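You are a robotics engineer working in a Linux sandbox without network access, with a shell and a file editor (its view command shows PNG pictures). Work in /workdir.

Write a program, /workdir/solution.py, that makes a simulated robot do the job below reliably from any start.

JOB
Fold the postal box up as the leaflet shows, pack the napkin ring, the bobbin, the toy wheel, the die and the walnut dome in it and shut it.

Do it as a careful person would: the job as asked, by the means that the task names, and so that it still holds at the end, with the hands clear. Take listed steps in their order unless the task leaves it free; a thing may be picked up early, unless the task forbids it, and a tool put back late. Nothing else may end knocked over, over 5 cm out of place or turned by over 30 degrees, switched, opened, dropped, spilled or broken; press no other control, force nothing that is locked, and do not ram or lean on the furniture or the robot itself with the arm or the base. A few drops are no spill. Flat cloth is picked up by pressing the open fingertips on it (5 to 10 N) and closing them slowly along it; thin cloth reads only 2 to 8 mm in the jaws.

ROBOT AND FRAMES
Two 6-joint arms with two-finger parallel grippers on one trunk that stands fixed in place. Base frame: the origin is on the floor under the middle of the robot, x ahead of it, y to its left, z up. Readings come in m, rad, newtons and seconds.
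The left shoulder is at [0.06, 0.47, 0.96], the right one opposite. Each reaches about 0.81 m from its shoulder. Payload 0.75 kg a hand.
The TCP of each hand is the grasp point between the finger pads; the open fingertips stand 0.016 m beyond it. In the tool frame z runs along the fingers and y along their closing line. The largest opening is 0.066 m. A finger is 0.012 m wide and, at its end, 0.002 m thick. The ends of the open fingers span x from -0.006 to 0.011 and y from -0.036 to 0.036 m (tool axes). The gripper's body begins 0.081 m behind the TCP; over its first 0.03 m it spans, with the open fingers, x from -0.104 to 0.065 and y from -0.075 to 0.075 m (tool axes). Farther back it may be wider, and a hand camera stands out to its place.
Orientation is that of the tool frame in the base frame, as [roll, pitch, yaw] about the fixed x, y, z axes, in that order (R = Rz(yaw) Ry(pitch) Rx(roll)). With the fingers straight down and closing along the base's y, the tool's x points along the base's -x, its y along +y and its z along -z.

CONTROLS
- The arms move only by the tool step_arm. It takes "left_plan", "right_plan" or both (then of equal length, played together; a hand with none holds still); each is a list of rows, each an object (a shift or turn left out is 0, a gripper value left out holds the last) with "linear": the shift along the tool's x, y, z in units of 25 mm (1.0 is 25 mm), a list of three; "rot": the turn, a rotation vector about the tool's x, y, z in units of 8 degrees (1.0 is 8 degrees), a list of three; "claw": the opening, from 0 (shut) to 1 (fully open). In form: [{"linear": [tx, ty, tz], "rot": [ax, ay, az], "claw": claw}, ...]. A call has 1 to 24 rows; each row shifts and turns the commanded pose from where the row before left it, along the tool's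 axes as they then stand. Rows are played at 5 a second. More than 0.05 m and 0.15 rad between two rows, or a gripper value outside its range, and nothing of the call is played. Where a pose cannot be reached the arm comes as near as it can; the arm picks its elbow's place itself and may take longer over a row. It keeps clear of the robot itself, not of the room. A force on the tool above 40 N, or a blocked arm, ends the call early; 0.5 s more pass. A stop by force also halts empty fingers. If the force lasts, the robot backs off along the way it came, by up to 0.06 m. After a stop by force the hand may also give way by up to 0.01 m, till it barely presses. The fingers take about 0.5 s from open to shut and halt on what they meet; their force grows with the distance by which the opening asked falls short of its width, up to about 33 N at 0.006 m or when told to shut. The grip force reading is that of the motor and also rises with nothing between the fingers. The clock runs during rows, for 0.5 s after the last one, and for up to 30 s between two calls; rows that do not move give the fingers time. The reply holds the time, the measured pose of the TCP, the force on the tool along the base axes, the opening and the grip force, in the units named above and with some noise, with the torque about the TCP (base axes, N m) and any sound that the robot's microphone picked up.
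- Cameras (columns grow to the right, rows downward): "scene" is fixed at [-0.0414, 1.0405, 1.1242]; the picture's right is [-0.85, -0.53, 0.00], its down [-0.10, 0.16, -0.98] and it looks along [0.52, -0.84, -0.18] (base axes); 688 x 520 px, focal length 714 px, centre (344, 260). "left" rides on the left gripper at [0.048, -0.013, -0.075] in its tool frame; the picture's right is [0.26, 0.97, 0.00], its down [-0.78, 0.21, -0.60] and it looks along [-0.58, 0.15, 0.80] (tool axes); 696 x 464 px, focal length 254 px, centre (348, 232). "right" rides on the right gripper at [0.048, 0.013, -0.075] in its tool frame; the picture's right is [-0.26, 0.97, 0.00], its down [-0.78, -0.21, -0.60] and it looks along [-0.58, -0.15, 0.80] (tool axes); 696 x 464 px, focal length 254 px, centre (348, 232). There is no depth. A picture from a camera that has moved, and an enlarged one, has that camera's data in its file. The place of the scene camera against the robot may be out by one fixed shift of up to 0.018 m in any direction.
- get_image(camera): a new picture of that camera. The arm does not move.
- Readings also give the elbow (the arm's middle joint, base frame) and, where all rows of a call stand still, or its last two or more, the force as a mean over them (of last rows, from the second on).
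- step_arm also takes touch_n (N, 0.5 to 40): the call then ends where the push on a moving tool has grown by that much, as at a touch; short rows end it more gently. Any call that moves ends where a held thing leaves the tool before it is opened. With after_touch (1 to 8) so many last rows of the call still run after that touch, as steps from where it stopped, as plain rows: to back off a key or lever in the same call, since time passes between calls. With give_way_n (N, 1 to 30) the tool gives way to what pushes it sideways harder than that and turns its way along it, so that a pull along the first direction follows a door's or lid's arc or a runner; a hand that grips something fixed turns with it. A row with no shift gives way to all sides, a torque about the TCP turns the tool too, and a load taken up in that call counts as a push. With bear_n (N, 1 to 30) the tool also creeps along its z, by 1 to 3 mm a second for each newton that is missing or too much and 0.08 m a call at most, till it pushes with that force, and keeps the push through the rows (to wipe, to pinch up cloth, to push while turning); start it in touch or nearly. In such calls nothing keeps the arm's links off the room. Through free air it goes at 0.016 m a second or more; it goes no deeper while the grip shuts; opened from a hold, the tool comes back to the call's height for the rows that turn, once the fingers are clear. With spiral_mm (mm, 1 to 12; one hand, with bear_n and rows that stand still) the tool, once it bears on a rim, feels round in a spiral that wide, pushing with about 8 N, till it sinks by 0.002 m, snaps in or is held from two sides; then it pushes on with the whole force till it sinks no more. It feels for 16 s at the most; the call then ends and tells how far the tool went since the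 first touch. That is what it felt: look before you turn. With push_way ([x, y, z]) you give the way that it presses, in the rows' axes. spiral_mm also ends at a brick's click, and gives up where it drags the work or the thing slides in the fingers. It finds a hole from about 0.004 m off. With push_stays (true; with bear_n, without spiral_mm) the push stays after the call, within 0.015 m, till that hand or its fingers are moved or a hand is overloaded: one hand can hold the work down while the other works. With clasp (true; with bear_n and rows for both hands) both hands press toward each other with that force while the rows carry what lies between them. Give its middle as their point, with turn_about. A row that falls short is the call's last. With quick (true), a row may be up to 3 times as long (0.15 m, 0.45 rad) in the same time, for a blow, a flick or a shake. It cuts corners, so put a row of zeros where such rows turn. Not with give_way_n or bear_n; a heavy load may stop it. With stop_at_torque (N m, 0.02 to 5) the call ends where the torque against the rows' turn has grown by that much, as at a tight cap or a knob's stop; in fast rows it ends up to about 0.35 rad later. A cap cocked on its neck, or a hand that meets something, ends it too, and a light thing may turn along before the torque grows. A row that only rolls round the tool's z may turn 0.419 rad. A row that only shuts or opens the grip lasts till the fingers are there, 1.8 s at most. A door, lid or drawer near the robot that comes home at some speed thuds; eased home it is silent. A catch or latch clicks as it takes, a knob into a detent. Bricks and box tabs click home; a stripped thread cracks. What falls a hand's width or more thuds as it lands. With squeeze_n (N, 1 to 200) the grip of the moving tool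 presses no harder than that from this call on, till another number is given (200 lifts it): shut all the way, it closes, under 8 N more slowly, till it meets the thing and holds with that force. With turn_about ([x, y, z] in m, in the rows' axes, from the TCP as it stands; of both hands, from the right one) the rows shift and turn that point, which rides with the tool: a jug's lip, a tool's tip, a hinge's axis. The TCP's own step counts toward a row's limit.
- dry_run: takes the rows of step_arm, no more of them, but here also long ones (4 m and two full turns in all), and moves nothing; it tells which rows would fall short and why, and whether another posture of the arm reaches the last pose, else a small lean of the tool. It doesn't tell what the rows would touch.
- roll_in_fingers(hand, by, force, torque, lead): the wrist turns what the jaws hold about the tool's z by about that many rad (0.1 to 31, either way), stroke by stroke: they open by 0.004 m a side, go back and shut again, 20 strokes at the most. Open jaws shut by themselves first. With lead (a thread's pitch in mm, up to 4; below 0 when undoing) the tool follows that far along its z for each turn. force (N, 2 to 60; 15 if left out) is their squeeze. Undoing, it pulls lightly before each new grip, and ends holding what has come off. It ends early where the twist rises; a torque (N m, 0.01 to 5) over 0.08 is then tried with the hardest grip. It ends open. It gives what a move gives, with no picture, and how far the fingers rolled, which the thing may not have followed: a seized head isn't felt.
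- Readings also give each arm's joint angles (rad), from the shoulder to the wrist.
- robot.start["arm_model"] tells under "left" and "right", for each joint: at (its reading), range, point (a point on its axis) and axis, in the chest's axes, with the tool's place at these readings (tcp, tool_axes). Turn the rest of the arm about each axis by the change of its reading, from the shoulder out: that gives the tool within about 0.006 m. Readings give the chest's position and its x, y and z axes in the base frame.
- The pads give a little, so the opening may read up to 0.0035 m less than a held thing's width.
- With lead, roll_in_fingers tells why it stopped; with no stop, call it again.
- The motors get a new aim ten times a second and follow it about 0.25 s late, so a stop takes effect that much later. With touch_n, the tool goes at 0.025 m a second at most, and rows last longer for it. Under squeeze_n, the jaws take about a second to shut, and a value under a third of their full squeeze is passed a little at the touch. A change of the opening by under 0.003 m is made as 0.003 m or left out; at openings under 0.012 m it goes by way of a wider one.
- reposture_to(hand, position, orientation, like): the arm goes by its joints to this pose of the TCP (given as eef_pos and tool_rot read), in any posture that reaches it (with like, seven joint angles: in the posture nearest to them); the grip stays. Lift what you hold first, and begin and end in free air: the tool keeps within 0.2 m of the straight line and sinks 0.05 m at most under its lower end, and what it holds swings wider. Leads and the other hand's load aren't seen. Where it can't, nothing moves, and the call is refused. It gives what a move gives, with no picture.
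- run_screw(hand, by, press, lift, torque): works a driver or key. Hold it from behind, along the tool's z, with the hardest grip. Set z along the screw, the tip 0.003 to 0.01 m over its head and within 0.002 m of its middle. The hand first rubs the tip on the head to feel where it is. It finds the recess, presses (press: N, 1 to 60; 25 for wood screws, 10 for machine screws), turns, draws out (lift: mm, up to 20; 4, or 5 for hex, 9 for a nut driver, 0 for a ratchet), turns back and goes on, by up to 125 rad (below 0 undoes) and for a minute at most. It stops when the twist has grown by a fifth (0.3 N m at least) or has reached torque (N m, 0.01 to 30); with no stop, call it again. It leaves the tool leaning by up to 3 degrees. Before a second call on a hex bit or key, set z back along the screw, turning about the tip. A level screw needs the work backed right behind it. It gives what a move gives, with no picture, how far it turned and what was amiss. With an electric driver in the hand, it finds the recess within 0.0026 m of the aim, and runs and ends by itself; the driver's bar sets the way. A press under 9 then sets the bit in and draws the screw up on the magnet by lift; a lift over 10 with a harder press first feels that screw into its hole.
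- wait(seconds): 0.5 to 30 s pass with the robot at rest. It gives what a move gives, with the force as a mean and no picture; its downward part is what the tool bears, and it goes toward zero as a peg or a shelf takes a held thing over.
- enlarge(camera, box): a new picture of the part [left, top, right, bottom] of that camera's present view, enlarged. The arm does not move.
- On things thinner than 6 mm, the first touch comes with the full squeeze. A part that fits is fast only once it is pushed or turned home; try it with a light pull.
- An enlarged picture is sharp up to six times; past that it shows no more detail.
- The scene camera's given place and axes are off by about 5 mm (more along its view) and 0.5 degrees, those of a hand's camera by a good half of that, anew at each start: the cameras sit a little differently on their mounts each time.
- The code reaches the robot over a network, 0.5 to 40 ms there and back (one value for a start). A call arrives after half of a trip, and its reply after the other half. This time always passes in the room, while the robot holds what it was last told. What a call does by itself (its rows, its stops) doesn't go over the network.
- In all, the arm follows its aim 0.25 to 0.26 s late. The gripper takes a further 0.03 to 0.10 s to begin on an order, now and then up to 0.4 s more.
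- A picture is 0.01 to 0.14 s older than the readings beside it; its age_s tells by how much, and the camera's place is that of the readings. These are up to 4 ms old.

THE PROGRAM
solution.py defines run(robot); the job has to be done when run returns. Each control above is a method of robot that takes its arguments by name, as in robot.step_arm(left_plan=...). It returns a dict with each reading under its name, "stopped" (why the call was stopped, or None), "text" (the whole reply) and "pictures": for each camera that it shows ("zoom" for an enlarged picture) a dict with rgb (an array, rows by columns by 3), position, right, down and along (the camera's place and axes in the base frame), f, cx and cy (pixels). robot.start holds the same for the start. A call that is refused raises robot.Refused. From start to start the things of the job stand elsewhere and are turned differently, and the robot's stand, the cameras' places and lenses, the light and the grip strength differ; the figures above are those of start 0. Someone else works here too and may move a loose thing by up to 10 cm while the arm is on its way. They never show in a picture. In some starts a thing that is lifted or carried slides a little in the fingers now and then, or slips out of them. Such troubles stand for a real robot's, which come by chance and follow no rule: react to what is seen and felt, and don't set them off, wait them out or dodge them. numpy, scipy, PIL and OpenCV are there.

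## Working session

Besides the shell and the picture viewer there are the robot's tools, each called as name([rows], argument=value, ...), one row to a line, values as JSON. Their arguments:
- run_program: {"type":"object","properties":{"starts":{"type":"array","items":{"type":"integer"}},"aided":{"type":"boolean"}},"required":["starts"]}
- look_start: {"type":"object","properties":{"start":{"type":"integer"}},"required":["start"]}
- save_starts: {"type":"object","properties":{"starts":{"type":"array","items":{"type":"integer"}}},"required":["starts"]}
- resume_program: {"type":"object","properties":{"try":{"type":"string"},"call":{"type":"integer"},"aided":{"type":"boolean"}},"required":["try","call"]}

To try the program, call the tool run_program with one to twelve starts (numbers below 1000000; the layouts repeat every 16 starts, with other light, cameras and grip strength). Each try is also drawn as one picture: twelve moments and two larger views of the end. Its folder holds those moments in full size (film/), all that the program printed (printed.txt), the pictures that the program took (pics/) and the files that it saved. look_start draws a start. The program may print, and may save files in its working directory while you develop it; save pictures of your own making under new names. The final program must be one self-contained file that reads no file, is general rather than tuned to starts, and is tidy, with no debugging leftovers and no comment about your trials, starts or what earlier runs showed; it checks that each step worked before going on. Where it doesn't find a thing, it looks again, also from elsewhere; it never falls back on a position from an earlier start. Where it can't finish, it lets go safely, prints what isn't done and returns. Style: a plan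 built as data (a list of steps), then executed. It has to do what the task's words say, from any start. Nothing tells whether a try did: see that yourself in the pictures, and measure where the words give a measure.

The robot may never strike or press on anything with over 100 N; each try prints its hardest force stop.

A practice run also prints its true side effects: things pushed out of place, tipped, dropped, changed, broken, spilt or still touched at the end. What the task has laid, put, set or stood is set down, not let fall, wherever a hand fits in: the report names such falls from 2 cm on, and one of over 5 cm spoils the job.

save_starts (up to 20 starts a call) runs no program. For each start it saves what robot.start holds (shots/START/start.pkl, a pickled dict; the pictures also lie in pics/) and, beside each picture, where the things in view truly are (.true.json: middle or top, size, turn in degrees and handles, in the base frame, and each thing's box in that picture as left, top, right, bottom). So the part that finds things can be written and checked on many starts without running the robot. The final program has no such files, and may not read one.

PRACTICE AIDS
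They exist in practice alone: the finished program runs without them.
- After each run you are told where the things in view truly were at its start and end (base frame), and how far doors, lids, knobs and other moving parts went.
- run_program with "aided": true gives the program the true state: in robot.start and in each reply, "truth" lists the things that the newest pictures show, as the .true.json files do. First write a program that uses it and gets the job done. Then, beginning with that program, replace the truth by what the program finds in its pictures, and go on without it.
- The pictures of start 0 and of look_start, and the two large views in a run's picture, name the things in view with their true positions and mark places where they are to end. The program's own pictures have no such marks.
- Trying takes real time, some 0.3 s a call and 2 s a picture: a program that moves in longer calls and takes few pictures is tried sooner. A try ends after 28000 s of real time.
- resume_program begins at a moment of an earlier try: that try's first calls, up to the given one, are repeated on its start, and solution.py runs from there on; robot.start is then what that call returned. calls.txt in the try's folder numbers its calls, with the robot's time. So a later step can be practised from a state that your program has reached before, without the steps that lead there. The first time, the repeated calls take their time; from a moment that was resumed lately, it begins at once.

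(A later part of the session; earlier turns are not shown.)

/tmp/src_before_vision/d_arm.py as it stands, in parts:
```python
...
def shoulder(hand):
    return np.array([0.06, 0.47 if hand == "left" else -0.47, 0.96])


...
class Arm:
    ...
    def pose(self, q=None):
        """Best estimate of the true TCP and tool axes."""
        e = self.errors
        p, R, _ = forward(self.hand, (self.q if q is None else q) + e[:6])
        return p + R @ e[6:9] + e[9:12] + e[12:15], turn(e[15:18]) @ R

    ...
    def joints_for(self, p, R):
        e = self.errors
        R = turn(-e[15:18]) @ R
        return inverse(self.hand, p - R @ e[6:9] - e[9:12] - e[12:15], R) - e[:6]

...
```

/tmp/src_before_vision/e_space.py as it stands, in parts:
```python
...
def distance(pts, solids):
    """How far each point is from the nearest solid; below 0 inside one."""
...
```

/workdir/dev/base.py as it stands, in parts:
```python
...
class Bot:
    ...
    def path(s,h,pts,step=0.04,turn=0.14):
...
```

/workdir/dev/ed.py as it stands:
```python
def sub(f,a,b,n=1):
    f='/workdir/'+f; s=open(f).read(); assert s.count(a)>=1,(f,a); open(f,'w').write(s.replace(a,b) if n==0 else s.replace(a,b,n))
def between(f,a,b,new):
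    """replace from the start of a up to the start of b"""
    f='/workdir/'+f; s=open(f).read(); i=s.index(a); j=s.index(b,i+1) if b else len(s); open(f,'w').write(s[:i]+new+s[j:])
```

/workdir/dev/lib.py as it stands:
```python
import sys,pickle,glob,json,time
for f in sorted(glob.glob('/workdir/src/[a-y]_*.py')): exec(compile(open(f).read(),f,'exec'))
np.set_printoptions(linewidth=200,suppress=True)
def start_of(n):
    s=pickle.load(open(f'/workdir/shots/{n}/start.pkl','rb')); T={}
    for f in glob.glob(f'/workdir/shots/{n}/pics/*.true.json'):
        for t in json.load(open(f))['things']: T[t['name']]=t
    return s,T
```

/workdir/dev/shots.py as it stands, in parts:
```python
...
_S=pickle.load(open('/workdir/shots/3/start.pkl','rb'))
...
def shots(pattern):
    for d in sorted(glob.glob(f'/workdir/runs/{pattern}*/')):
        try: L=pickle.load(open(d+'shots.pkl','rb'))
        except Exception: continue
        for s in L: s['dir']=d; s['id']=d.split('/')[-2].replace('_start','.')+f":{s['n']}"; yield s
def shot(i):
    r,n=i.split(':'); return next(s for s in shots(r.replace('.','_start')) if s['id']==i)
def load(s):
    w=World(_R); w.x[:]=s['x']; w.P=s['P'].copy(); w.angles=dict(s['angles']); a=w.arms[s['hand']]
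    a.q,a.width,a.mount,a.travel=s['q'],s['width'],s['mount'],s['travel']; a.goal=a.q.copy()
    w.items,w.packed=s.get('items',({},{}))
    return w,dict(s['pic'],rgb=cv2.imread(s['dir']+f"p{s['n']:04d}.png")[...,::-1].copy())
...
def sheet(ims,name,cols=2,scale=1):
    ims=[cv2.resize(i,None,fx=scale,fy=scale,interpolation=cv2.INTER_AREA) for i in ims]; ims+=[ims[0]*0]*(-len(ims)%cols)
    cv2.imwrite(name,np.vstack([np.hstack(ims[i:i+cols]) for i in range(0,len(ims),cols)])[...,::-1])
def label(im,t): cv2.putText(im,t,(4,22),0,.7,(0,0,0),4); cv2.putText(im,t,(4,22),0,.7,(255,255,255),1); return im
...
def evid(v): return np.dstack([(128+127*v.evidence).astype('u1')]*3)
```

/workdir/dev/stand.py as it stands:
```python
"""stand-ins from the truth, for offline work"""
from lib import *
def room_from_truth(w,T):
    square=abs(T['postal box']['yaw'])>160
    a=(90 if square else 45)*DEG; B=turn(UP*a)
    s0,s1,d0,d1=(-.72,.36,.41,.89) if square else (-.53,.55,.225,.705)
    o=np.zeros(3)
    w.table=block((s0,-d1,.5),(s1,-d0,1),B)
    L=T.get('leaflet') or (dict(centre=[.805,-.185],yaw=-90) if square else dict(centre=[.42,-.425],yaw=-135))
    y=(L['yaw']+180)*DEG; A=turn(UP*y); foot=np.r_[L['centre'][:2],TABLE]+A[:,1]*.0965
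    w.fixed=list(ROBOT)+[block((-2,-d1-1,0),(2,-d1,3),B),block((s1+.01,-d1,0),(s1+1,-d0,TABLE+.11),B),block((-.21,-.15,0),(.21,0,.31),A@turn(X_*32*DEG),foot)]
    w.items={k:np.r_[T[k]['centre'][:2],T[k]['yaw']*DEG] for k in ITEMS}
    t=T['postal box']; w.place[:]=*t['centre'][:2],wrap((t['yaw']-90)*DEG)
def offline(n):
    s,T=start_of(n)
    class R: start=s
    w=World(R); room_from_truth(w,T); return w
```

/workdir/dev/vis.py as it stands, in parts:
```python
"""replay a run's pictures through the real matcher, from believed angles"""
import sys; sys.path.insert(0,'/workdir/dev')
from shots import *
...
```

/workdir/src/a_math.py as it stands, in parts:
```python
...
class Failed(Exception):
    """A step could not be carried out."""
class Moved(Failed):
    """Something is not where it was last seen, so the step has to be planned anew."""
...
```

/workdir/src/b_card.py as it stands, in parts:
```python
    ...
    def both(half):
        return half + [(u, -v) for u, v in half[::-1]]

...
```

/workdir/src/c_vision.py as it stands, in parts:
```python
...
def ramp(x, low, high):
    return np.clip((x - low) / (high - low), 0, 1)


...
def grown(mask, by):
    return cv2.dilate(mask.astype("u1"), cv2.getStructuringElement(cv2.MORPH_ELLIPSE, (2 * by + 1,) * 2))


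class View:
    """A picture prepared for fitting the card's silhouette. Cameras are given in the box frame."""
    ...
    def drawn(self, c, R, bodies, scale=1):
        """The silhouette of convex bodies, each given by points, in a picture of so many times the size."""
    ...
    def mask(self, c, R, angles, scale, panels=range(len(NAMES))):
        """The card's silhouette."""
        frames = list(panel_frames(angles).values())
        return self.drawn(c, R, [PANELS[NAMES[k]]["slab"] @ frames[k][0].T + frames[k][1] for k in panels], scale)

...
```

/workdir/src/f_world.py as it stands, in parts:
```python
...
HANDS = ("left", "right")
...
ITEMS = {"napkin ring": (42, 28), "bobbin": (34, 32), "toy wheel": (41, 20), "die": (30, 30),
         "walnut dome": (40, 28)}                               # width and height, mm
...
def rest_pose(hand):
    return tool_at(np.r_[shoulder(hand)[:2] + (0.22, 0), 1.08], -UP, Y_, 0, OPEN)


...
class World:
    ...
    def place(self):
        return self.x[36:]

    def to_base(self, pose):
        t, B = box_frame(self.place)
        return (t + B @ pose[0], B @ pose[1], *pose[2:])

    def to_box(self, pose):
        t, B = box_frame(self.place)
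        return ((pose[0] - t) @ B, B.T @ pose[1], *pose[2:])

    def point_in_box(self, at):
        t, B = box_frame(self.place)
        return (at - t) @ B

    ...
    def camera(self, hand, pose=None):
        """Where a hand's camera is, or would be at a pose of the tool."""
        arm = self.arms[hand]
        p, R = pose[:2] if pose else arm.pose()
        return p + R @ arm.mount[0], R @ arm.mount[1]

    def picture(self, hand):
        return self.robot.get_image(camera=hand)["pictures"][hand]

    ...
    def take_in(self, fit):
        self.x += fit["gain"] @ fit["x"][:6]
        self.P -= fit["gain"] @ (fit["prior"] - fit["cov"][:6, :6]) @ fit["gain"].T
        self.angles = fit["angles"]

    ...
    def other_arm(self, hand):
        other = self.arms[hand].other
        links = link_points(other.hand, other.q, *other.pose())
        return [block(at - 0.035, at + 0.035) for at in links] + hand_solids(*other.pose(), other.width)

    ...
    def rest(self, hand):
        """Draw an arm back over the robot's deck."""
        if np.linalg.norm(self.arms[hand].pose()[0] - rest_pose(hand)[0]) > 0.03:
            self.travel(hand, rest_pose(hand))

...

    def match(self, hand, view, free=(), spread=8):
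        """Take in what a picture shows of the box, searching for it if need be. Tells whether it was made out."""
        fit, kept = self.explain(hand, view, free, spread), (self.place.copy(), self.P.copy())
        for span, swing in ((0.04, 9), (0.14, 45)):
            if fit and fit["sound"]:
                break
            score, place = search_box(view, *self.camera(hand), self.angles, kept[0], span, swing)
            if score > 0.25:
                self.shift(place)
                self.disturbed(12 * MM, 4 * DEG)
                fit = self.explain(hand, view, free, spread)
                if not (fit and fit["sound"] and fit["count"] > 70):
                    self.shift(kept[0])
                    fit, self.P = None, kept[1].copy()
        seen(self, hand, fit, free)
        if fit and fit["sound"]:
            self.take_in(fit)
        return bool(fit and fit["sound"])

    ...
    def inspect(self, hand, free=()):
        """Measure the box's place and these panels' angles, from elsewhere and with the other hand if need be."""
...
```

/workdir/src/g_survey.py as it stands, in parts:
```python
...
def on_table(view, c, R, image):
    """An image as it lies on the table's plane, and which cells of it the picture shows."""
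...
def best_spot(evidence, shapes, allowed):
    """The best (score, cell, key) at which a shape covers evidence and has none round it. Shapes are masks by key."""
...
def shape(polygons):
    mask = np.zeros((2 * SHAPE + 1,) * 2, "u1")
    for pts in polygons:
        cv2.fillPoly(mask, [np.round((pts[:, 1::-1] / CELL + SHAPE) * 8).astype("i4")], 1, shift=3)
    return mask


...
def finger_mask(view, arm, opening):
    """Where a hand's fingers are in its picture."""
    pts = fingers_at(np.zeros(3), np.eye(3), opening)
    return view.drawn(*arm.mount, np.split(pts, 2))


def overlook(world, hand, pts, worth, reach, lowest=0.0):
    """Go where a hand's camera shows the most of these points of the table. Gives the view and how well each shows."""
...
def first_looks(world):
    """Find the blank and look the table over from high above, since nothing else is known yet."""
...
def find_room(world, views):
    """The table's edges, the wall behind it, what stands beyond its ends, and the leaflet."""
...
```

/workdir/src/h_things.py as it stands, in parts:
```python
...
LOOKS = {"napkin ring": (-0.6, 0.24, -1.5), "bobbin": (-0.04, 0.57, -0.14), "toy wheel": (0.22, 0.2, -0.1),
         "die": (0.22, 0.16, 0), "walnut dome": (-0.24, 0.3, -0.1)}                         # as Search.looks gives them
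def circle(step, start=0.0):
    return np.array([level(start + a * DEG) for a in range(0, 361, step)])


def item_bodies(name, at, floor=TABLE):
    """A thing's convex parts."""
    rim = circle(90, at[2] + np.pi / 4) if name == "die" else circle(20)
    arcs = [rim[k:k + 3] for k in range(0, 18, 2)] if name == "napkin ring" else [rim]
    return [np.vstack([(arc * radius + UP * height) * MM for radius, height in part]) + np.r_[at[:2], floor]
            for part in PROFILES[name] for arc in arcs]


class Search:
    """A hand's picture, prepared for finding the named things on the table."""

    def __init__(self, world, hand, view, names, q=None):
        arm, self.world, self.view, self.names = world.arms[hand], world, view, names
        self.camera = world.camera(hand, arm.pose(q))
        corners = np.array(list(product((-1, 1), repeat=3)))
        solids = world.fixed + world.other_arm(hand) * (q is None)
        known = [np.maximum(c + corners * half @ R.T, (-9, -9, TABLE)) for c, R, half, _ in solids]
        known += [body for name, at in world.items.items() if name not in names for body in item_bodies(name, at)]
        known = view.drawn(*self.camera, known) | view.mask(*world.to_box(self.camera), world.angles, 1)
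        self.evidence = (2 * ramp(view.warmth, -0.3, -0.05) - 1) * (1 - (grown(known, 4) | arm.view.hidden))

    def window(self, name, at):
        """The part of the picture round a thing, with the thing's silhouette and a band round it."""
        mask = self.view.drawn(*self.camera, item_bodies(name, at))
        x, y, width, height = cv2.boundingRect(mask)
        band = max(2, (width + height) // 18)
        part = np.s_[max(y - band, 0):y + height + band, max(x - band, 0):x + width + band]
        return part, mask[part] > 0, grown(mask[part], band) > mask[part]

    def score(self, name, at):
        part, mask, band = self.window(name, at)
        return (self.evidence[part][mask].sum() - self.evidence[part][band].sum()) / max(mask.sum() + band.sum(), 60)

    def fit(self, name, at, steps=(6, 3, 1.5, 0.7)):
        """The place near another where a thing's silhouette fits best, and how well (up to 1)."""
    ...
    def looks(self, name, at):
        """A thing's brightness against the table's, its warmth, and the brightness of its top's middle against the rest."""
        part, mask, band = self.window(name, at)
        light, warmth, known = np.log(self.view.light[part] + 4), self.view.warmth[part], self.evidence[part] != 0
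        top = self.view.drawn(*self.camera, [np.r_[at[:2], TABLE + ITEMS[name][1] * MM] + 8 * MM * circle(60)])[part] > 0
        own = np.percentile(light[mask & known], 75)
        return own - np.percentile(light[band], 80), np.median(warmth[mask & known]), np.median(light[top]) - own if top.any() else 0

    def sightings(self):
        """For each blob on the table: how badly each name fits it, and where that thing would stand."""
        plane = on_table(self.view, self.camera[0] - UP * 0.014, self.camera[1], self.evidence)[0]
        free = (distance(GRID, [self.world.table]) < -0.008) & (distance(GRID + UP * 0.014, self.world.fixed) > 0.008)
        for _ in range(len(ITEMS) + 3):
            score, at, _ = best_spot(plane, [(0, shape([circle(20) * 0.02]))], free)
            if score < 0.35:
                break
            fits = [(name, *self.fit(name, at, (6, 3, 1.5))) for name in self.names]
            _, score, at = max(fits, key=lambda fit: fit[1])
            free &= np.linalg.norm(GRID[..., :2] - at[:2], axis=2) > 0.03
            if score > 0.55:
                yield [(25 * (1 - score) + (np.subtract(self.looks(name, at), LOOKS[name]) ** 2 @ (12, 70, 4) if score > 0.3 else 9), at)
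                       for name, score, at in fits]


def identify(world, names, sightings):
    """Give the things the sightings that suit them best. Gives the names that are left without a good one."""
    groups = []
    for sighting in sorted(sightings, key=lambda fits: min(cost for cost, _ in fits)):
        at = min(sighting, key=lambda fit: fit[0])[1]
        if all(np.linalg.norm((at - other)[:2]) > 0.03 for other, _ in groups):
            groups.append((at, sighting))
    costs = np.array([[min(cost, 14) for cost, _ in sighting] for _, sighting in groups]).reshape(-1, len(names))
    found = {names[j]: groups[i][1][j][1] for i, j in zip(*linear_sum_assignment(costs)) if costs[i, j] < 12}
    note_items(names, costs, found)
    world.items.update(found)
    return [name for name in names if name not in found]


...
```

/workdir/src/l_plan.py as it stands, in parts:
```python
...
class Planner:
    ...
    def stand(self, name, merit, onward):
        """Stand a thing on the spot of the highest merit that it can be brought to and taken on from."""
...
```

```bash
cd /workdir && cat > /tmp/e.py <<'E'
import sys; sys.path.insert(0,'/workdir/dev')
from ed import *
between('src/h_things.py','class Search:','    def window(','''class Search:
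    """A hand's picture, prepared for finding the named things on the table or on the card."""

    def __init__(self, world, hand, view, names, q=None):
        arm, self.world, self.view = world.arms[hand], world, view
        self.camera, corners = world.camera(hand, arm.pose(q)), np.array(list(product((-1, 1), repeat=3)))
        solids = world.fixed + world.other_arm(hand) * (q is None)
        known = [np.maximum(c + corners * half @ R.T, (-9, -9, TABLE)) for c, R, half, _ in solids]
        for name, at in {**world.items, **world.packed}.items():
            known += item_bodies(name, at) * (name not in names)
        card = view.mask(*world.to_box(self.camera), world.angles, 1)
        known = grown(view.drawn(*self.camera, known), 4) | grown(card, 4) & grown(1 - card, 4) | (arm.view.hidden > 0)
        known[:8] = known[-8:] = known[:, :8] = known[:, -8:] = 1
        shade = np.median(np.r_[view.warmth[(card > known) & (view.warmth > 0.3)], 0.45])
        foreign = np.where(card, ramp(np.abs(view.warmth - shade), 0.04, 0.1), ramp(view.warmth, -0.3, -0.05))
        self.evidence = (2 * foreign - 1) * (1 - known)

''')
between('src/h_things.py','    def sightings(','def identify(','''    def judge(self, names, near):
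        """For each name: how badly it suits the blob at a place, and where that thing would stand."""
        fits = [(name, *self.fit(name, near, (6, 3, 1.5))) for name in names]
        return [(25 * (1 - score) + (np.subtract(self.looks(name, at), LOOKS[name]) ** 2 @ (12, 70, 4) if score > 0.3 else 9), at)
                for name, score, at in fits]

    def sightings(self, names):
        """What is made of each blob."""
        plane = on_table(self.view, self.camera[0] - UP * 0.014, self.camera[1], self.evidence)[0]
        free = (distance(GRID, [self.world.table]) < -0.008) & (distance(GRID + UP * 0.014, self.world.fixed) > 0.008)
        for _ in range(len(ITEMS) + 3):
            score, at, _ = best_spot(plane, [(0, shape([circle(20) * 0.02]))], free)
            if score < 0.3:
                break
            free &= np.linalg.norm(GRID[..., :2] - at, axis=2) > 0.03
            yield self.judge(names, at)


''')
E
python /tmp/e.py; cat > /tmp/b.py <<'E'
import sys; sys.path.insert(0,'/workdir/dev')
from shots import *
ims=[]
for s in shots('085'):
    if s['tag'] in('look','measure') and s['step'] and s['step']>=22 and s['step']<=26:
        w,pic=load(s); T=s['truth']; pl=w.place.copy(); room_from_truth(w,T); w.place[:]=pl; h=s['hand']; a=w.arms[h]
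        a.view=View(_S['pictures'][h]) if 0 else View(pic); a.view.hidden=grown(finger_mask(a.view,a,s['width']),12); a.other.q=a.other.joints_for(*rest_pose(a.other.hand)[:2])
        v=View(pic); f=w.fit(h,v,w.angles)
        if f and f['sound']: w.take_in(f)
        S=Search(w,h,v,list(ITEMS)); out=[]
        for k in ITEMS:
            at=np.r_[T[k]['centre'][:2],0]
            if np.abs(w.point_in_box(at)[:2]).max()<.07 and T[k]['centre'][2]<.77:
                sc,p=S.fit(k,at); out.append(f"{k[:3]} {sc:.2f} {((p-at)[:2]/MM).round()} {np.round(S.looks(k,p),2) if sc>.3 else ''}")
        print(s['id'],out); ims.append(np.hstack([label(pic['rgb'].copy(),s['id']),evid(S)]))
sheet(ims[:8],'/tmp/a.png',2,.6)
E
python /tmp/b.py
```

```text
085.3:910 ['nap 0.57 [18.  0.] [ 0.02  0.71 -0.34]']
085.3:924 ['nap 0.12 [-6. -5.] ', 'bob 0.71 [ 2. -8.] [ 0.22  0.63 -0.07]']
085.3:948 ['nap 0.34 [  9. -14.] [-0.08  0.38 -0.37]', 'bob 0.74 [ 4. -8.] [0.25 0.67 0.02]', 'toy 0.15 [39. -5.] ']
085.3:961 ['nap 0.00 [45.  0.] ', 'bob 0.37 [-9.  3.] [ 0.01  0.58 -0.28]', 'toy 0.02 [16.  0.] ', 'die 0.46 [ 6. -5.] [0.68 0.22 0.01]']
085.3:967 ['nap 0.35 [-1. -6.] [ 0.18  0.46 -2.02]', 'bob 0.61 [-2. -8.] [0.6  0.68 0.03]', 'toy 0.65 [-1. -6.] [ 0.69  0.3  -0.16]', 'die 0.48 [  4. -30.] [-0.54  0.61 -0.18]', 'wal 0.48 [  1. -32.] [ 0.61  0.66 -0.14]']
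085.3:976 ['nap 0.39 [ 2. -3.] [ 0.14  0.42 -1.98]', 'bob 0.72 [ 2. -9.] [0.67 0.68 0.01]', 'toy 0.83 [ 0. -5.] [ 0.72  0.29 -0.14]', 'die 0.64 [ 3. -2.] [ 1.15  0.25 -0.05]', 'wal 0.45 [1. 6.] [0.31 0.4  0.04]']
085.3:981 ['nap 0.36 [-23.  12.] [ 0.04  0.64 -0.7 ]', 'bob 0.61 [  3. -14.] [0.66 0.67 0.03]', 'toy 0.44 [30.  3.] [ 0.04  0.67 -0.02]', 'die 0.84 [  2. -11.] [ 0.91  0.28 -0.  ]', 'wal 0.57 [-5. -9.] [ 0.27  0.35 -0.12]']
085.3:988 ['nap 0.00 [45.  0.] ', 'bob 0.00 [-3.  6.] ', 'toy 0.00 [45.  0.] ', 'die 0.00 [45.  0.] ', 'wal 0.00 [16. 28.] ']
085.3:999 ['nap -0.10 [ 5. 26.] ', 'bob 0.10 [-27.  -1.] ', 'toy 0.09 [6. 2.] ', 'die -0.21 [0. 0.] ', 'wal 0.11 [0. 6.] ']
085.3:1037 ['nap -0.32 [14. -9.] ', 'bob -0.23 [0. 9.] ', 'toy 0.08 [-42.   0.] ', 'die -0.27 [ 2. -9.] ', 'wal -0.09 [-8. 12.] ']
085.3:1041 ['nap 0.06 [40. -4.] ', 'bob -0.27 [  3. -24.] ', 'toy -0.28 [ 10. -23.] ', 'die 0.09 [ 3. -3.] ', 'wal -0.33 [  9. -23.] ']
085.3:1048 ['nap 0.05 [ 2. -2.] ', 'bob -0.26 [ 9. -8.] ', 'toy 0.08 [-9. -8.] ', 'die -0.18 [-2. -3.] ', 'wal -0.31 [0. 9.] ']
085.3:1057 ['nap 0.42 [-14.  -8.] [-0.68  0.02 -0.03]', 'bob 0.08 [-18.   1.] ', 'toy 0.06 [12. -2.] ', 'die -0.19 [-2. -8.] ', 'wal 0.10 [ 6. -6.] ']
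085.3:1099 ['nap -0.32 [-3.  1.] ', 'bob -0.21 [11. -1.] ', 'toy -0.09 [-24.   9.] ', 'die -0.20 [ -3. -12.] ', 'wal 0.23 [-43.   2.] ']
```

View /tmp/a.png

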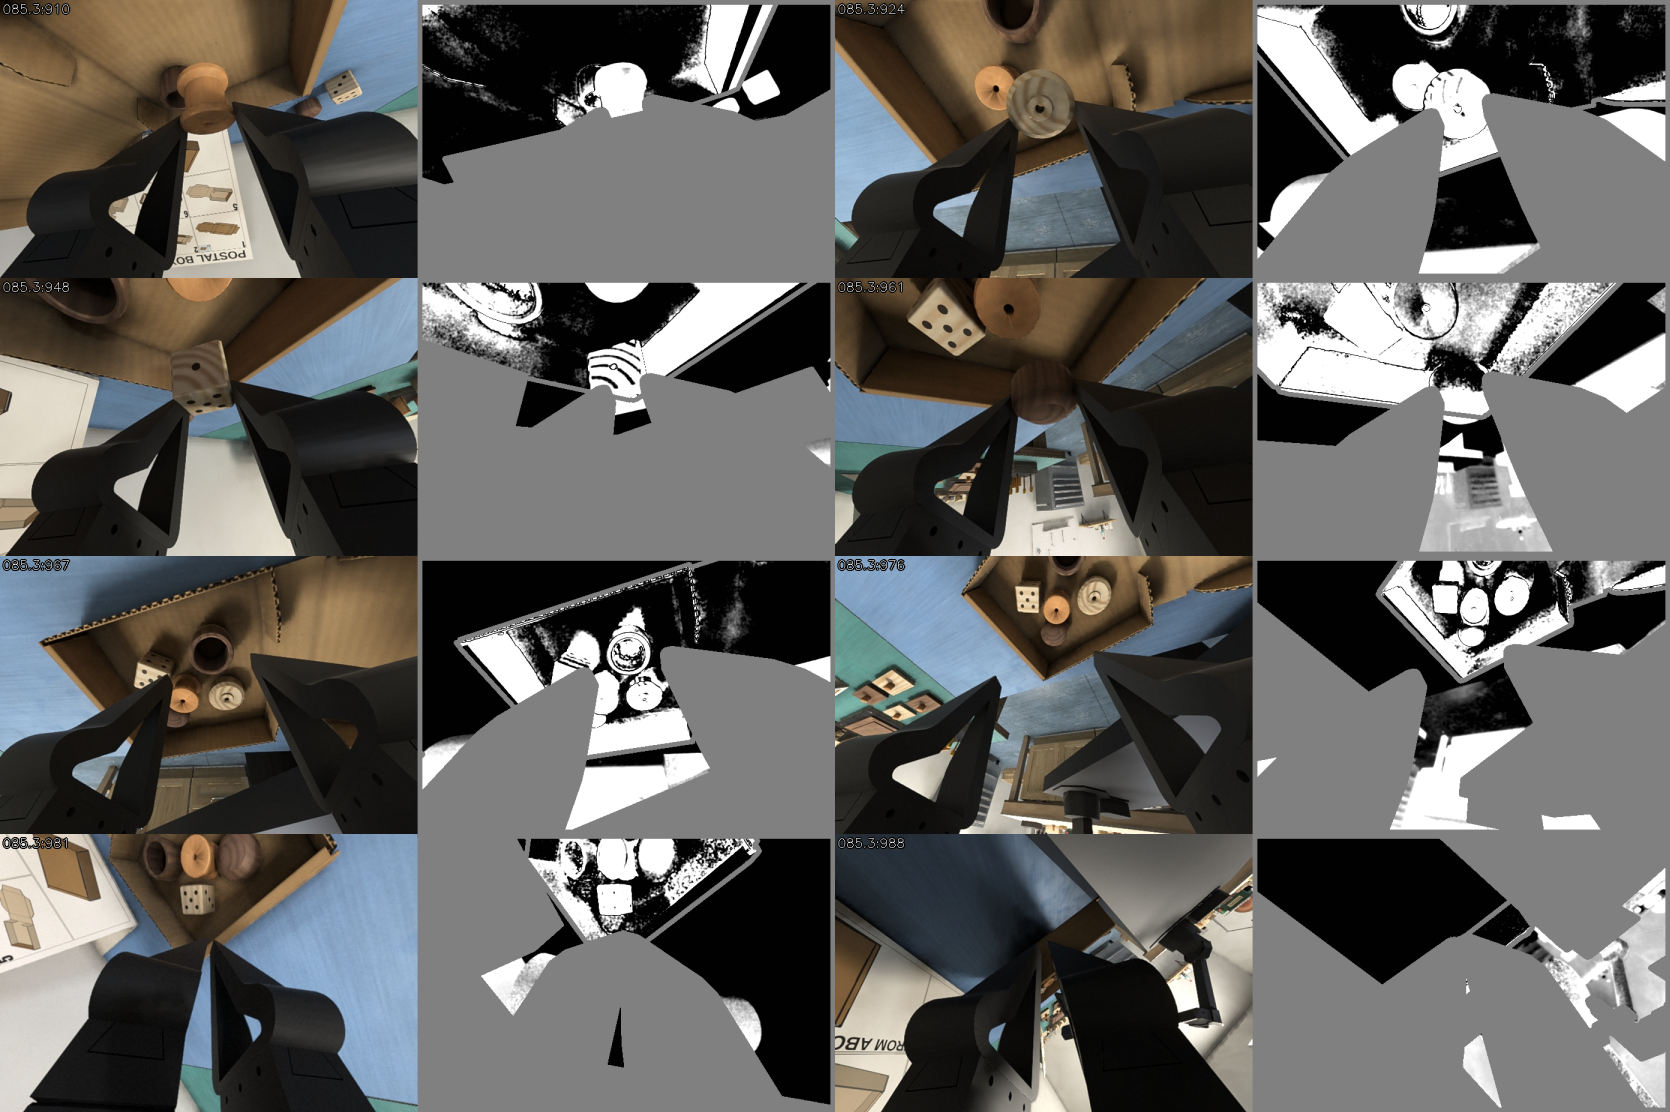

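```bash
cd /workdir && cat > /tmp/c.py <<'E'
import sys; sys.path.insert(0,'/workdir/dev')
from shots import *
ims=[]
for i in (910,961,967,976,981,924):
    s=shot(f'085.3:{i}'); w,pic=load(s); v=View(pic); rgb=np.log(cv2.GaussianBlur(pic['rgb'].astype('f4'),(0,0),1.5)+4)
    m=v.mask(*w.to_box(w.camera(s['hand'])),w.angles,1)*(v.warmth>.3)>0
    a,b=rgb[...,0]-rgb[...,1],rgb[...,1]-rgb[...,2]
    print(i,np.polyfit(b[m],a[m],1).round(2),np.percentile(v.warmth[m],[5,25,50,75,95]).round(2))
    red=a-.6*b; red-=np.median(red[m]); pale=np.percentile(v.warmth[m],30)-v.warmth
    ims.append(np.hstack([np.dstack([np.clip(64+x*900,0,255)]*3).astype('u1') for x in (red,pale)])[:300])
sheet(ims,'/tmp/a.png',2,.6)
E
python /tmp/c.py
```

```text
910 [ 0.69 -0.03] [0.45 0.49 0.51 0.55 0.73]
961 [0.53 0.06] [0.36 0.44 0.52 0.64 0.72]
967 [0.58 0.02] [0.39 0.45 0.48 0.56 0.73]
976 [0.52 0.05] [0.38 0.47 0.53 0.65 0.74]
981 [0.26 0.16] [0.34 0.42 0.51 0.56 0.68]
924 [ 0.7  -0.03] [0.38 0.45 0.48 0.56 0.76]
```

View /tmp/a.png

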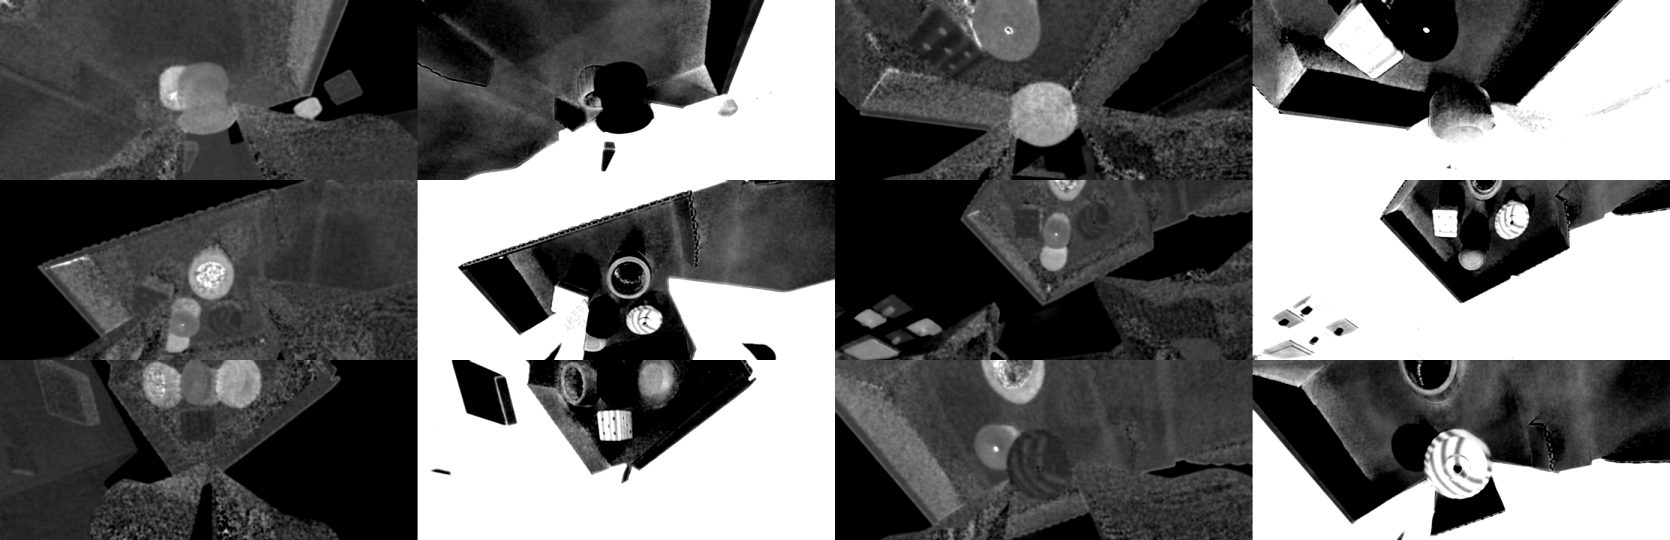

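```bash
cd /workdir && cat > /tmp/e.py <<'E'
import sys; sys.path.insert(0,'/workdir/dev')
from ed import *
between('src/h_things.py','        shade = np.median(','    def window(','''        foreign, plain = ramp(view.warmth, -0.3, -0.05), (card > known) & (view.warmth > 0.3)
        if plain.any():
            red = np.log(cv2.GaussianBlur(view.pic["rgb"].astype("f4"), (0, 0), 1.5) + 4) @ np.float32([1, -1.6, 0.6])
            red, pale = red - np.median(red[plain]), np.percentile(view.warmth[plain], 30) - view.warmth
            glow = ramp(view.light / np.median(view.light[plain]), 1.1, 1.3) * ramp(-pale, 0.08, 0.14)
            foreign = np.where(card, np.max([ramp(red, 0.04, 0.08), ramp(pale, 0.05, 0.11), glow], 0), foreign)
        self.evidence = (2 * foreign - 1) * (1 - known)

''')
between('src/h_things.py','    def judge(','    def sightings(','''    def judge(self, names, near):
        """For each name: how badly it suits the blob at a place, how well its silhouette fits, and where."""
        fits = [(name, *self.fit(name, near, (6, 3, 1.5))) for name in names]
        unlike = [np.subtract(self.looks(name, at), LOOKS[name]) ** 2 @ (12, 70, 4) if score > 0.3 else 9 for name, score, at in fits]
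        return [(25 * (1 - score) + min(cost, 9), score, at) for cost, (_, score, at) in zip(unlike, fits)]

''')
between('src/h_things.py','def identify(',None,'''def identify(world, names, sightings, least=0.55):
    """Give the things the sightings that suit them best. Gives the names that are left without a good one."""
    blobs = []
    for best, sighting in sorted(((min(fits, key=lambda fit: fit[0]), fits) for fits in sightings), key=lambda both: both[0][0]):
        if all(np.linalg.norm((best[2] - at)[:2]) > 0.03 for at, _ in blobs):
            blobs.append((best[2], sighting))
    costs = np.array([[fit[0] for fit in sighting] for _, sighting in blobs]).reshape(-1, len(names))
    fits = {names[j]: blobs[i][1][j] for i, j in zip(*linear_sum_assignment(costs))}
    note_items(world, fits)
    world.items.update({name: at for name, (_, score, at) in fits.items() if score > least})
    return [name for name in names if name not in fits or fits[name][1] <= least]


def find_items(world, names, near, span):
    """Look for these things within a span of a place, and then all over the table."""
    pts = GRID[::8, ::8].reshape(-1, 3)
    pts = pts[(distance(pts, [world.table]) < -0.01) & (distance(pts + UP * 0.02, world.fixed) > 0.01)]
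    worth, sightings = np.exp(-(np.linalg.norm(pts[:, :2] - near[:2], axis=1) / span) ** 2) + 0.002, []
    first = min(HANDS, key=lambda hand: np.linalg.norm(shoulder(hand)[:2] - near[:2]) + 0.1 * (hand == "left"))
    for attempt, least in enumerate((0.72, 0.66, 0.6, 0.55, 0.5, 0.45)):
        hand = first if attempt % 3 < 2 else world.arms[first].other.hand
        world.rest(world.arms[hand].other.hand)
        view, shows = overlook(world, hand, pts, worth, 0.28 + 0.03 * attempt, TABLE + 0.13)
        worth = worth * (1 - 0.85 * shows)
        if view:
            world.match(hand, view, searches=())
            sightings += Search(world, hand, view, names).sightings(names)
        missing = identify(world, names, sightings, least)
        if not missing:
            return
    raise Failed(f"the {missing[0]} is not to be seen")


def spot(world, hand, name):
    """Measure a thing's place from close by. If it is gone, or is another thing, find all anew."""
    was, names = world.items[name], list(world.items)
    search = Search(world, hand, View(world.picture(hand)), [name])
    score, at = search.fit(name, was)
    costs = {other: fit[0] for other, fit in zip(names, search.judge(names, at))}
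    note_spot(world, name, score, at, costs)
    if score > 0.55 and costs[name] < min(costs.values()) + 3:
        world.items[name] = at
    else:
        find_items(world, names, np.mean([was, np.mean(list(world.items.values()), 0)], 0), 0.15)
        raise Moved(f"the {name} was not where it had been seen")


def survey(world):
    """Find everything, and with that the errors of both arms."""
    views, names = first_looks(world), list(ITEMS)
    for hand in (views[-1][0], world.arms[views[-1][0]].other.hand, None):
        world.items = {}
        find_room(world, views)
        identify(world, names, [fits for by, q, view in views for fits in Search(world, by, view, names, q).sightings(names)])
        if hand:
            world.rest(world.arms[hand].other.hand)
            world.inspect(hand)
    beyond = world.to_base((X_ * 0.3, np.eye(3)))[0]
    find_items(world, names, np.mean([*world.items.values(), beyond], 0), 0.14)
''')
sub('src/f_world.py','''    def match(self, hand, view, free=(), spread=8):
        """Take in what a picture shows of the box, searching for it if need be. Tells whether it was made out."""''','''    def match(self, hand, view, free=(), spread=8, searches=((0.04, 9), (0.14, 45))):
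        """Take in what a picture shows of the box, searching for it if need be. Tells whether it was made out."""''')
sub('src/f_world.py',"for span, swing in ((0.04, 9), (0.14, 45)):","for span, swing in searches:")
E
python /tmp/e.py; python /tmp/b.py | head -7; cat src/l_plan.py
```

```text
085.3:910 ['nap 0.67 [  2. -11.] [-0.12  0.56 -1.1 ]']
085.3:924 ['nap 0.59 [ 2. -8.] [-0.25  0.43 -1.67]', 'bob 0.70 [ 2. -8.] [ 0.22  0.63 -0.1 ]']
085.3:948 ['nap 0.74 [  4. -10.] [ 0.02  0.37 -0.85]', 'bob 0.73 [ 4. -8.] [0.25 0.67 0.02]', 'toy 0.14 [39. -6.] ']
085.3:961 ['nap 0.00 [45.  0.] ', 'bob 0.75 [ 2. -7.] [-0.05  0.62 -0.2 ]', 'toy 0.15 [-9.  6.] ', 'die 0.56 [6. 0.] [ 0.66  0.21 -0.05]']
085.3:967 ['nap 0.66 [-1. -6.] [ 0.17  0.46 -2.01]', 'bob 0.57 [-1. -5.] [ 0.71  0.68 -0.18]', 'toy 0.67 [-5. -3.] [ 0.7   0.3  -0.13]', 'die 0.22 [ 0. 11.] ', 'wal 0.39 [ -5. -17.] [ 0.6   0.63 -0.84]']
085.3:976 ['nap 0.55 [ 2. -7.] [ 0.05  0.39 -1.92]', 'bob 0.73 [ 3. -8.] [ 0.75  0.68 -0.08]', 'toy 0.88 [ 0. -5.] [ 0.72  0.29 -0.14]', 'die 0.69 [ 3. -3.] [ 1.13  0.25 -0.05]', 'wal 0.76 [ 2. -2.] [0.1  0.41 0.  ]']
085.3:981 ['nap 0.67 [  2. -12.] [-0.21  0.43 -0.75]', 'bob 0.60 [ 2. -9.] [ 0.58  0.67 -0.15]', 'toy 0.35 [18. -1.] [ 0.03  0.67 -0.77]', 'die 0.83 [  3. -11.] [ 0.93  0.28 -0.03]', 'wal 0.75 [  2. -10.] [ 0.39  0.37 -0.08]']


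# ---------------------------------------------------------------- where the box has to lie for each step

ENOUGH = 0.15                                                   # the least score at which a way is taken


def fitness(way, hand, places, world, solids):
    """How well a hand can go a way with the box at each place; 1 is ample room in the joints and all round."""
    t, B = box_frame(places)
    fit = np.full(len(places), -1.0)
    wrists = placed(way.p - 0.2 * way.R[..., 2], t, B) - shoulder(hand)
    i = np.flatnonzero((wrists ** 2).sum(2).max(1) < 0.602 ** 2)
    if len(i):
        p, R = placed(way.p, t[i], B[i]), B[i, None] @ way.R
        q = inverse(hand, p, R)
        fit[i] = np.minimum(joint_margin(q) / 0.12, -distance(placed(way.support, t[i], B[i]), [world.table]).max(1) / 0.012)
        p, R, q, i = (part[fit[i] > 0] for part in (p, R, q, i))
    if len(i):
        gaps = np.minimum(distance(placed(way.outline, t[i], B[i]), solids).min(1),
                          distance(link_points(hand, q, p, R), solids).min((1, 2)) - 0.035)
        fit[i] = np.minimum(fit[i], gaps / 0.015)
    return np.minimum(fit, 1.3) - way.cost


def best_ways(ways, places, world, solids):
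    """For each place the best score, and the numbers of that way, of its hand and of the other hand's ways."""
    front = int(level(world.place[2]) @ (shoulder("right") - shoulder("left")) > 0)
    best, choice, known = np.full(len(places), -1.0), np.zeros((len(places), 4), int), {}
    for k in np.argsort([way.cost for way in ways]):
        way = ways[k]
        if not all(len(suit) for _, suit in way.helpers):
            continue
        for h in {None: (0, 1), "left": (0,), "right": (1,), "front": (front,), "back": (1 - front,)}[way.role]:
            i = np.flatnonzero(best < 1.3 - way.cost)
            score, picked = fitness(way, HANDS[h], places[i], world, solids), np.tile([k, h, 0, 0], (len(i), 1))
            for n, (holders, suit) in enumerate(way.helpers):
                if (h, n) not in known:
                    known[h, n] = np.array([fitness(other, HANDS[1 - h], places, world, solids) for other in holders])
                scores = known[h, n][suit][:, i]
                score, picked[:, 2 + n] = np.minimum(score, scores.max(0)) + 0.01 * score, suit[scores.argmax(0)]
            better = score > best[i]
            best[i[better]], choice[i[better]] = score[better], picked[better]
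    return best, choice


def chosen(ways, choice):
    way = ways[choice[0]]
    way.hand, way.holders = HANDS[choice[1]], [holders[k] for (holders, _), k in zip(way.helpers, choice[2:])]
    for holder in way.holders:
        holder.hand = HANDS[1 - choice[1]]
    return way


def card_points(angles):
    """Points along the card's cut edges and over its panels, box frame."""
    frames = panel_frames(angles)
    grid = np.array(list(product(np.arange(-320, 180, 30), np.arange(-120, 121, 30)))) * MM
    return np.vstack([edge_points(angles, slice(None, None, 6))[0]] + [
        grid[inside(PANELS[name]["poly"], grid)] @ R[:, :2].T + t for name, (R, t) in frames.items()])


def lying(stages, places, world):
    """How well the card lies at each place, at all these angles: clear of what stands round it, its base on the table."""
    t, B = box_frame(places)
    base = np.c_[PANELS["base"]["poly"], np.zeros(4)]
    pts = np.unique(np.vstack([card_points(angles) for angles in stages]).round(4), axis=0)
    return np.minimum(distance(placed(pts, t, B), world.fixed).min(1) / 0.012,
                      -distance(placed(base, t, B), [world.table]).max(1) / 0.01)


def stages_of(step, angles):
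    """The card's angles before a step, half way and after it."""
    after = step.result(angles)
    return [angles, {name: (angles[name] + after[name]) / 2 for name in angles}, after]


def low_points(angles, ways=()):
    """Where the card and the hands come as low as the things stand, box frame."""
    pts = np.vstack([card_points(angles), *(way.outline for way in ways)])
    return pts[pts[:, 2] < 0.042]


class Planner:
    """Chooses a place of the box for each step, gets it there, and clears the things out of its way."""

    def __init__(self, world):
        self.world, self.known, self.tables, self.reaches = world, {}, {}, {}
        self.passed_on = set()
        centre, axes_of, half, _ = world.table

        def grid(margin, *steps):
            spans = (np.arange(margin - size, size - margin, step) for size, step in zip(half, steps))
            return centre[:2] + np.array(list(product(*spans))) @ axes_of[:2, :2].T

        square = np.arctan2(*axes_of[1::-1, 0])
        square += np.pi * (abs(wrap(square - world.place[2])) > np.pi / 2)
        headings = {round(wrap(square + a * DEG - world.place[2]) / (4 * DEG)) for a in (-10, 0, 10)} | {0}
        places = np.array([(*spot, world.place[2] + k * 4 * DEG) for spot in grid(0.08, 0.02, 0.012) for k in headings])
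        near = np.min([np.linalg.norm(places[:, :2] - shoulder(hand)[:2], axis=1) for hand in HANDS], 0) < 0.7
        self.places = places[near & (lying([dict.fromkeys(NAMES[1:], 90 * DEG)], places, world) > 0.5)]
        spots = grid(0.04, 0.02, 0.02)
        free = distance(np.c_[spots, np.full(len(spots), TABLE + 0.045)], world.fixed) > 0.045
        self.spots = spots[free & (np.linalg.norm(spots - world.place[:2] - 0.25 * level(square)[:2], axis=1) < 0.45)]

    def ways(self, step, angles):
        key = step, getattr(step, "direct", None), *(round(a / (6 * DEG)) for a in angles.values())
            self.known[key] = step.ways(angles)

    def scores(self, step, angles, places, slack=0.0):
        """The step's ways, with the best score and the choice among them at each place."""
        ways, lies = self.ways(step, angles), lying(stages_of(step, angles), places, self.world) + slack
        score, choice = np.full(len(lies), -1.0), np.zeros((len(lies), 4), int)
        score[lies > 0], choice[lies > 0] = best_ways(ways, places[lies > 0], self.world, self.world.fixed)
        return ways, np.minimum(score, lies), choice

    def room_left(self, ways, choice, angles, places, names):
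        """How far the card and the hand stay from each of these things, at each place."""
        t, B = box_frame(places)
        at = np.einsum("kni,nij->nkj", np.array([self.world.items[name] for name in names]).reshape(-1, 1, 3) - t, B)
        gaps = cKDTree(low_points(angles)[:, :2]).query(at[..., :2])[0]
        for k in np.unique(choice[:, 0]):
            pts, i = ways[k].outline[ways[k].outline[:, 2] < 0.042, :2], choice[:, 0] == k
            gaps[i] = np.minimum(gaps[i], cKDTree(pts).query(at[i, :, :2])[0])
        return gaps

    def route(self, steps, stuck=()):
        """For each step a place of the box, the way that suits there, the card's angles and the cost."""
        world, places, names = self.world, np.vstack([self.world.place, self.places]), list(self.world.items)
        moved = np.array(list(product((0, 1), repeat=len(names))), bool).reshape(2 ** len(names), -1)
        value = (0.4 * moved.sum(1) ** 2 + moved @ [50 * (name in stuck) for name in names])[:, None]
        last = np.zeros(1, int)
        angles, stages, stay, loaded = world.angles, [], True, bool(world.packed)
        for step in steps:
            if isinstance(step, Pack) and step.name in names:
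                step.direct = frozenset(key for key, (score, _) in picks(world, step.name).items() if score.max() > ENOUGH)
            key = step, getattr(step, "direct", None)
            if key not in self.tables:
                self.tables[key] = angles, *self.scores(step, angles, self.places)
            planned, ways, score, choice = self.tables[key]
            here = self.scores(step, planned if stages else angles, places[:1], 0.5) if stay else (ways, [-1], choice[:1])
            score, choice, stay = np.r_[here[1], score], np.vstack([here[2], choice]), here[1][0] > ENOUGH
            i = np.flatnonzero(score >= min(ENOUGH, score.max()))
            cost = np.where(score[i] > ENOUGH, (1.3 - np.minimum(score[i], 1.3)) ** 3, 20)
            gaps = np.vstack([self.room_left(w, choice[k], angles, places[k], names) + slack
                              for w, k, slack in ((here[0], i[i == 0], 0.008), (ways, i[i > 0], 0))])
            apart = np.linalg.norm(places[last, None, :2] - places[i, :2], axis=2)
            spin = np.abs(wrap(places[last, None, 2] - places[i, 2]))
            moving = np.where(spin <= 1.8 * apart, 0.8 + 2 * apart + spin, 30) * (last[:, None] != i) * (1 + loaded)
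            total = value[:, :, None].astype("f4") + moving.astype("f4")
            value = total.min(1) + cost + 40 * (~moved @ (gaps < 0.04).T)
            stages.append((i, total.argmin(1), cost, (here[0], ways), choice, angles))
            angles, last = step.result(angles), i
            if isinstance(step, Pack):
                moved, loaded = moved | (np.array(names) == step.name), True
        (subset, k), route = np.unravel_index(value.argmin(), value.shape), []
        for i, before, cost, ways, choice, angles in stages[::-1]:
            route.insert(0, (places[i[k]], ways[int(i[k] > 0)], choice[i[k]], angles, cost[k]))
            k = before[subset, k]
        return route

    def taken(self, route):
        """The table's ground that the card and the low parts of the hands need along a route."""
        last = self.world.place
        pts = [placed(low_points(self.world.angles), *box_frame(last))]
        for place, ways, choice, angles, _ in route:
            pts.append(placed(low_points(angles, [ways[choice[0]]]), *box_frame(place)))
            between = np.linspace(last, place, int(np.linalg.norm((place - last)[:2]) / 0.03) + 2)[1:-1]
            pts += list(placed(low_points(angles), *box_frame(between)))
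            last = place
        return cKDTree(np.vstack(pts)[:, :2])

    def reach(self, hand, lean):
        """How well a hand, at a lean, can hold a thing on each spot of the bare table."""
        if (hand, lean) not in self.reaches:
            p, R = holding("walnut dome", self.spots, lean, YAWS)
            score = np.minimum(joint_margin(inverse(hand, p, R)[..., None, :]) / 0.12, 1.3)
            i, j = np.nonzero(score > 0)
            score[i, j] = np.minimum(score[i, j], distance(placed(CORNERS, p[i, j], R[j]), self.world.fixed).min(1) / 0.02)
            self.reaches[hand, lean] = score.max(1) - (lean / 75) ** 2
        return self.reaches[hand, lean]

    def free_spots(self, name, ground):
        others = np.array([at[:2] for other, at in self.world.items.items() if other != name] + [(9, 9)])
        return (np.linalg.norm(self.spots[:, None] - others, axis=2).min(1) > 0.068) & (ground.query(self.spots)[0] > 0.048)

    def stand(self, name, merit, onward):
        """Stand a thing on the spot of the highest merit that it can be brought to and taken on from."""
        world, best = self.world, (0, None)
        options, was = picks(world, name), world.items[name]
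        can = np.max([np.minimum(score.max(), self.reach(*key)) for key, (score, _) in options.items()] + [0 * merit], 0)
        merit = np.where((can > 0) & (merit > 0), merit + np.minimum(can, 0.6), 0) - np.linalg.norm(self.spots - was[:2], axis=1)
        for k in np.argsort(-merit)[:40]:
            choice = merit[k] > 0 and best[0] < 0.5 and transport(world, name, options, self.spots[k])
            if choice:
                world.items[name] = np.r_[self.spots[k], choice[4]]
                best = max(best, (min(choice[0], onward()), k), key=lambda option: option[0])
                world.items[name] = was
        return best[1] is not None and carry(world, name, self.spots[best[1]])

    def park(self, name, ground):
        """Stand a thing off this ground, or else where the other hand can take it there."""
        def easily():
            return max((score.max() - abs(lean) / 150 for (_, lean), (score, _) in picks(self.world, name).items()), default=0)

        keys, free = list(product(HANDS, LEANS)), self.free_spots(name, ground)
        handy = np.max([self.reach(*key) - abs(key[1]) / 100 for key in keys], 0) * free
        if self.stand(name, handy, easily):
            return True
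        if name in self.passed_on:
            return False
        self.passed_on.add(name)
        tried = picks(self.world, name)
        onward = np.max([np.minimum(self.reach(*key), np.minimum(self.reach(*key), handy).max())
                         for key in keys if key not in tried] + [0 * handy], 0)
        return self.stand(name, onward * self.free_spots(name, self.taken([])), easily)

    def bring_nearer(self, name, to):
        """Stand a thing where a hand can take it on to a place in the box."""
        def onward():
            return (transport(world, name, picks(world, name), to, floor) or [0])[0]

        world, floor = self.world, TABLE + 2 * HALF
        merit = np.max([np.minimum(self.reach(hand, lean), hold_scores(
            world, hand, name, to, lean, YAWS, ITEMS[name][0] * MM + 0.008, floor).max()) for hand, lean in product(HANDS, LEANS)], 0)
        self.stand(name, merit * self.free_spots(name, self.taken([])), onward)

    def drag(self, to):
        """Press both fingertips on the card and slide it to a place, or as far that way as one hand can."""
        world, ways = self.world, []
        start, walls = world.place.copy(), panel_solids(world.angles, 5 * MM)
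        held = [item_solid(name, np.r_[world.point_in_box(np.r_[at[:2], 0])[:2]], HALF) for name, at in world.packed.items()]
        spots = [(u, v) for u in (0, 35, -35) for v in (0, 35, -35)]
        spots += [(-180, 0), (-240, 0)] * (bend(world.angles, "back wall") < 3)
        for (u, v), yaw, lean, opening in product(spots, range(0, 360, 45), (0, 15, -15, 30, -30, 42, -42), (56, 8)):
            if opening > 8 or held:
                R = axes(-UP, level(yaw * DEG)) @ turn(Y_ * lean * DEG)
                at = np.array([u, v, 1.5 + 4.8 * abs(sin(lean))]) * MM
                pose = at - R @ TIP, R, opening * MM
                tips = [at * [1, 1, 0] + s * R[:, 1] * opening * MM / 2 for s in (1, -1)]
                way = Way([raised(pose, 0.06), pose], (lean / 60) ** 2 + np.hypot(u + 40, v) / 900 + (opening < 56) / 4, tips)
                if way.room(walls, walls + held) > 0:
                    ways.append(way)
        across = world.table[1][:2, 1]
        sideways = np.r_[across * ((to - start)[:2] @ across), 0]
        for corner in (to, start + sideways, to - sideways):
            path = np.linspace(start, corner, 7)
            lies = lying([world.angles], path, world)
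            if lies.min() > min(lies[0], lies[-1], 0.6) - 0.2 and np.linalg.norm((corner - start)[:2]) > 0.01:
                break
        else:
            path = np.linspace(start, to, 7)
        solids = world.fixed + [item_solid(*item) for item in world.items.items()]
        scores = np.array([[np.minimum.accumulate(fitness(way, hand, path, world, solids)) for hand in HANDS] for way in ways])
        if not ways or scores[..., 1].max() <= ENOUGH:
            raise Failed("no hand can slide the box")
        merit = np.where(scores > ENOUGH, scores + np.arange(7), -1)[..., 1:]
        k, h, far = np.unravel_index(merit.argmax(), merit.shape)
        self.slide(ways[k], world.arms[HANDS[h]], path[far + 1])

    def slide(self, way, arm, end):
        world, start = self.world, self.world.place.copy()
        world.rest(HANDS[arm.hand == "left"])
        world.travel(arm.hand, world.to_base(way.pose(0)))
        world.look(arm.hand)
        if np.linalg.norm((world.place - start)[:2]) > 0.025:
            return
        start = world.place.copy()
        pose = world.to_base(way.pose(1))
        arm.move([raised(pose, 10 * MM)], step=12 * MM, free=True)
        arm.move([pose], step=4 * MM, rest=0)
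        arm.bear(pose, 14)
        first, length = arm.tip(), np.linalg.norm((end - start)[:2])
        pull = np.r_[unit((end - start)[:2]), 0] * 5
        for part in np.array_split(np.linspace(start, end, int(length / 0.012) + 5)[1:], int(length / 0.06) + 1):
            arm.press([(t + B @ way.p[1], B @ way.R[1]) for t, B in zip(*box_frame(part))], 14, step=14 * MM, shove=pull)
            note(world, arm, "drag")
        share = (arm.tip() - first)[:2] @ (end - start)[:2] / length ** 2
        p, R = arm.pose()
        arm.move([(p + UP * 0.015, R), (p + UP * 0.08, R, OPEN)], step=15 * MM)
        world.shift(start + (end - start) * np.clip(share, 0, 1.1))
        world.disturbed(4 * MM + 0.05 * length, 3 * DEG)
        world.inspect(arm.hand)

    def prepare(self, steps):
        """Make the first of these steps possible, and give the way to do it."""
        world, stuck = self.world, set()
        for _ in range(16):
            route = self.route(steps, stuck)
            place, ways, choice, _, cost = route[0]
            report(world, route)
            if cost > 10:
                raise Failed("there is no place for the box where the hands can do this")
            now, moving = self.taken(route[:1]), (place != world.place).any()
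            in_way = [name for name, at in world.items.items() if now.query(at[:2])[0] < 0.03 + 0.008 * moving
                      and name not in stuck and (moving or not isinstance(steps[0], Pack))]
            if in_way:
                in_way.sort(key=lambda name: -max((score.max() for score, _ in picks(world, name).values()), default=0))
                ground = self.taken(route)
                stuck = set() if any(self.park(name, ground) for name in in_way) else stuck | set(in_way)
            elif moving:
                self.drag(place)
            else:
                return chosen(ways, choice)
        raise Failed("the box could not be brought into place")
```

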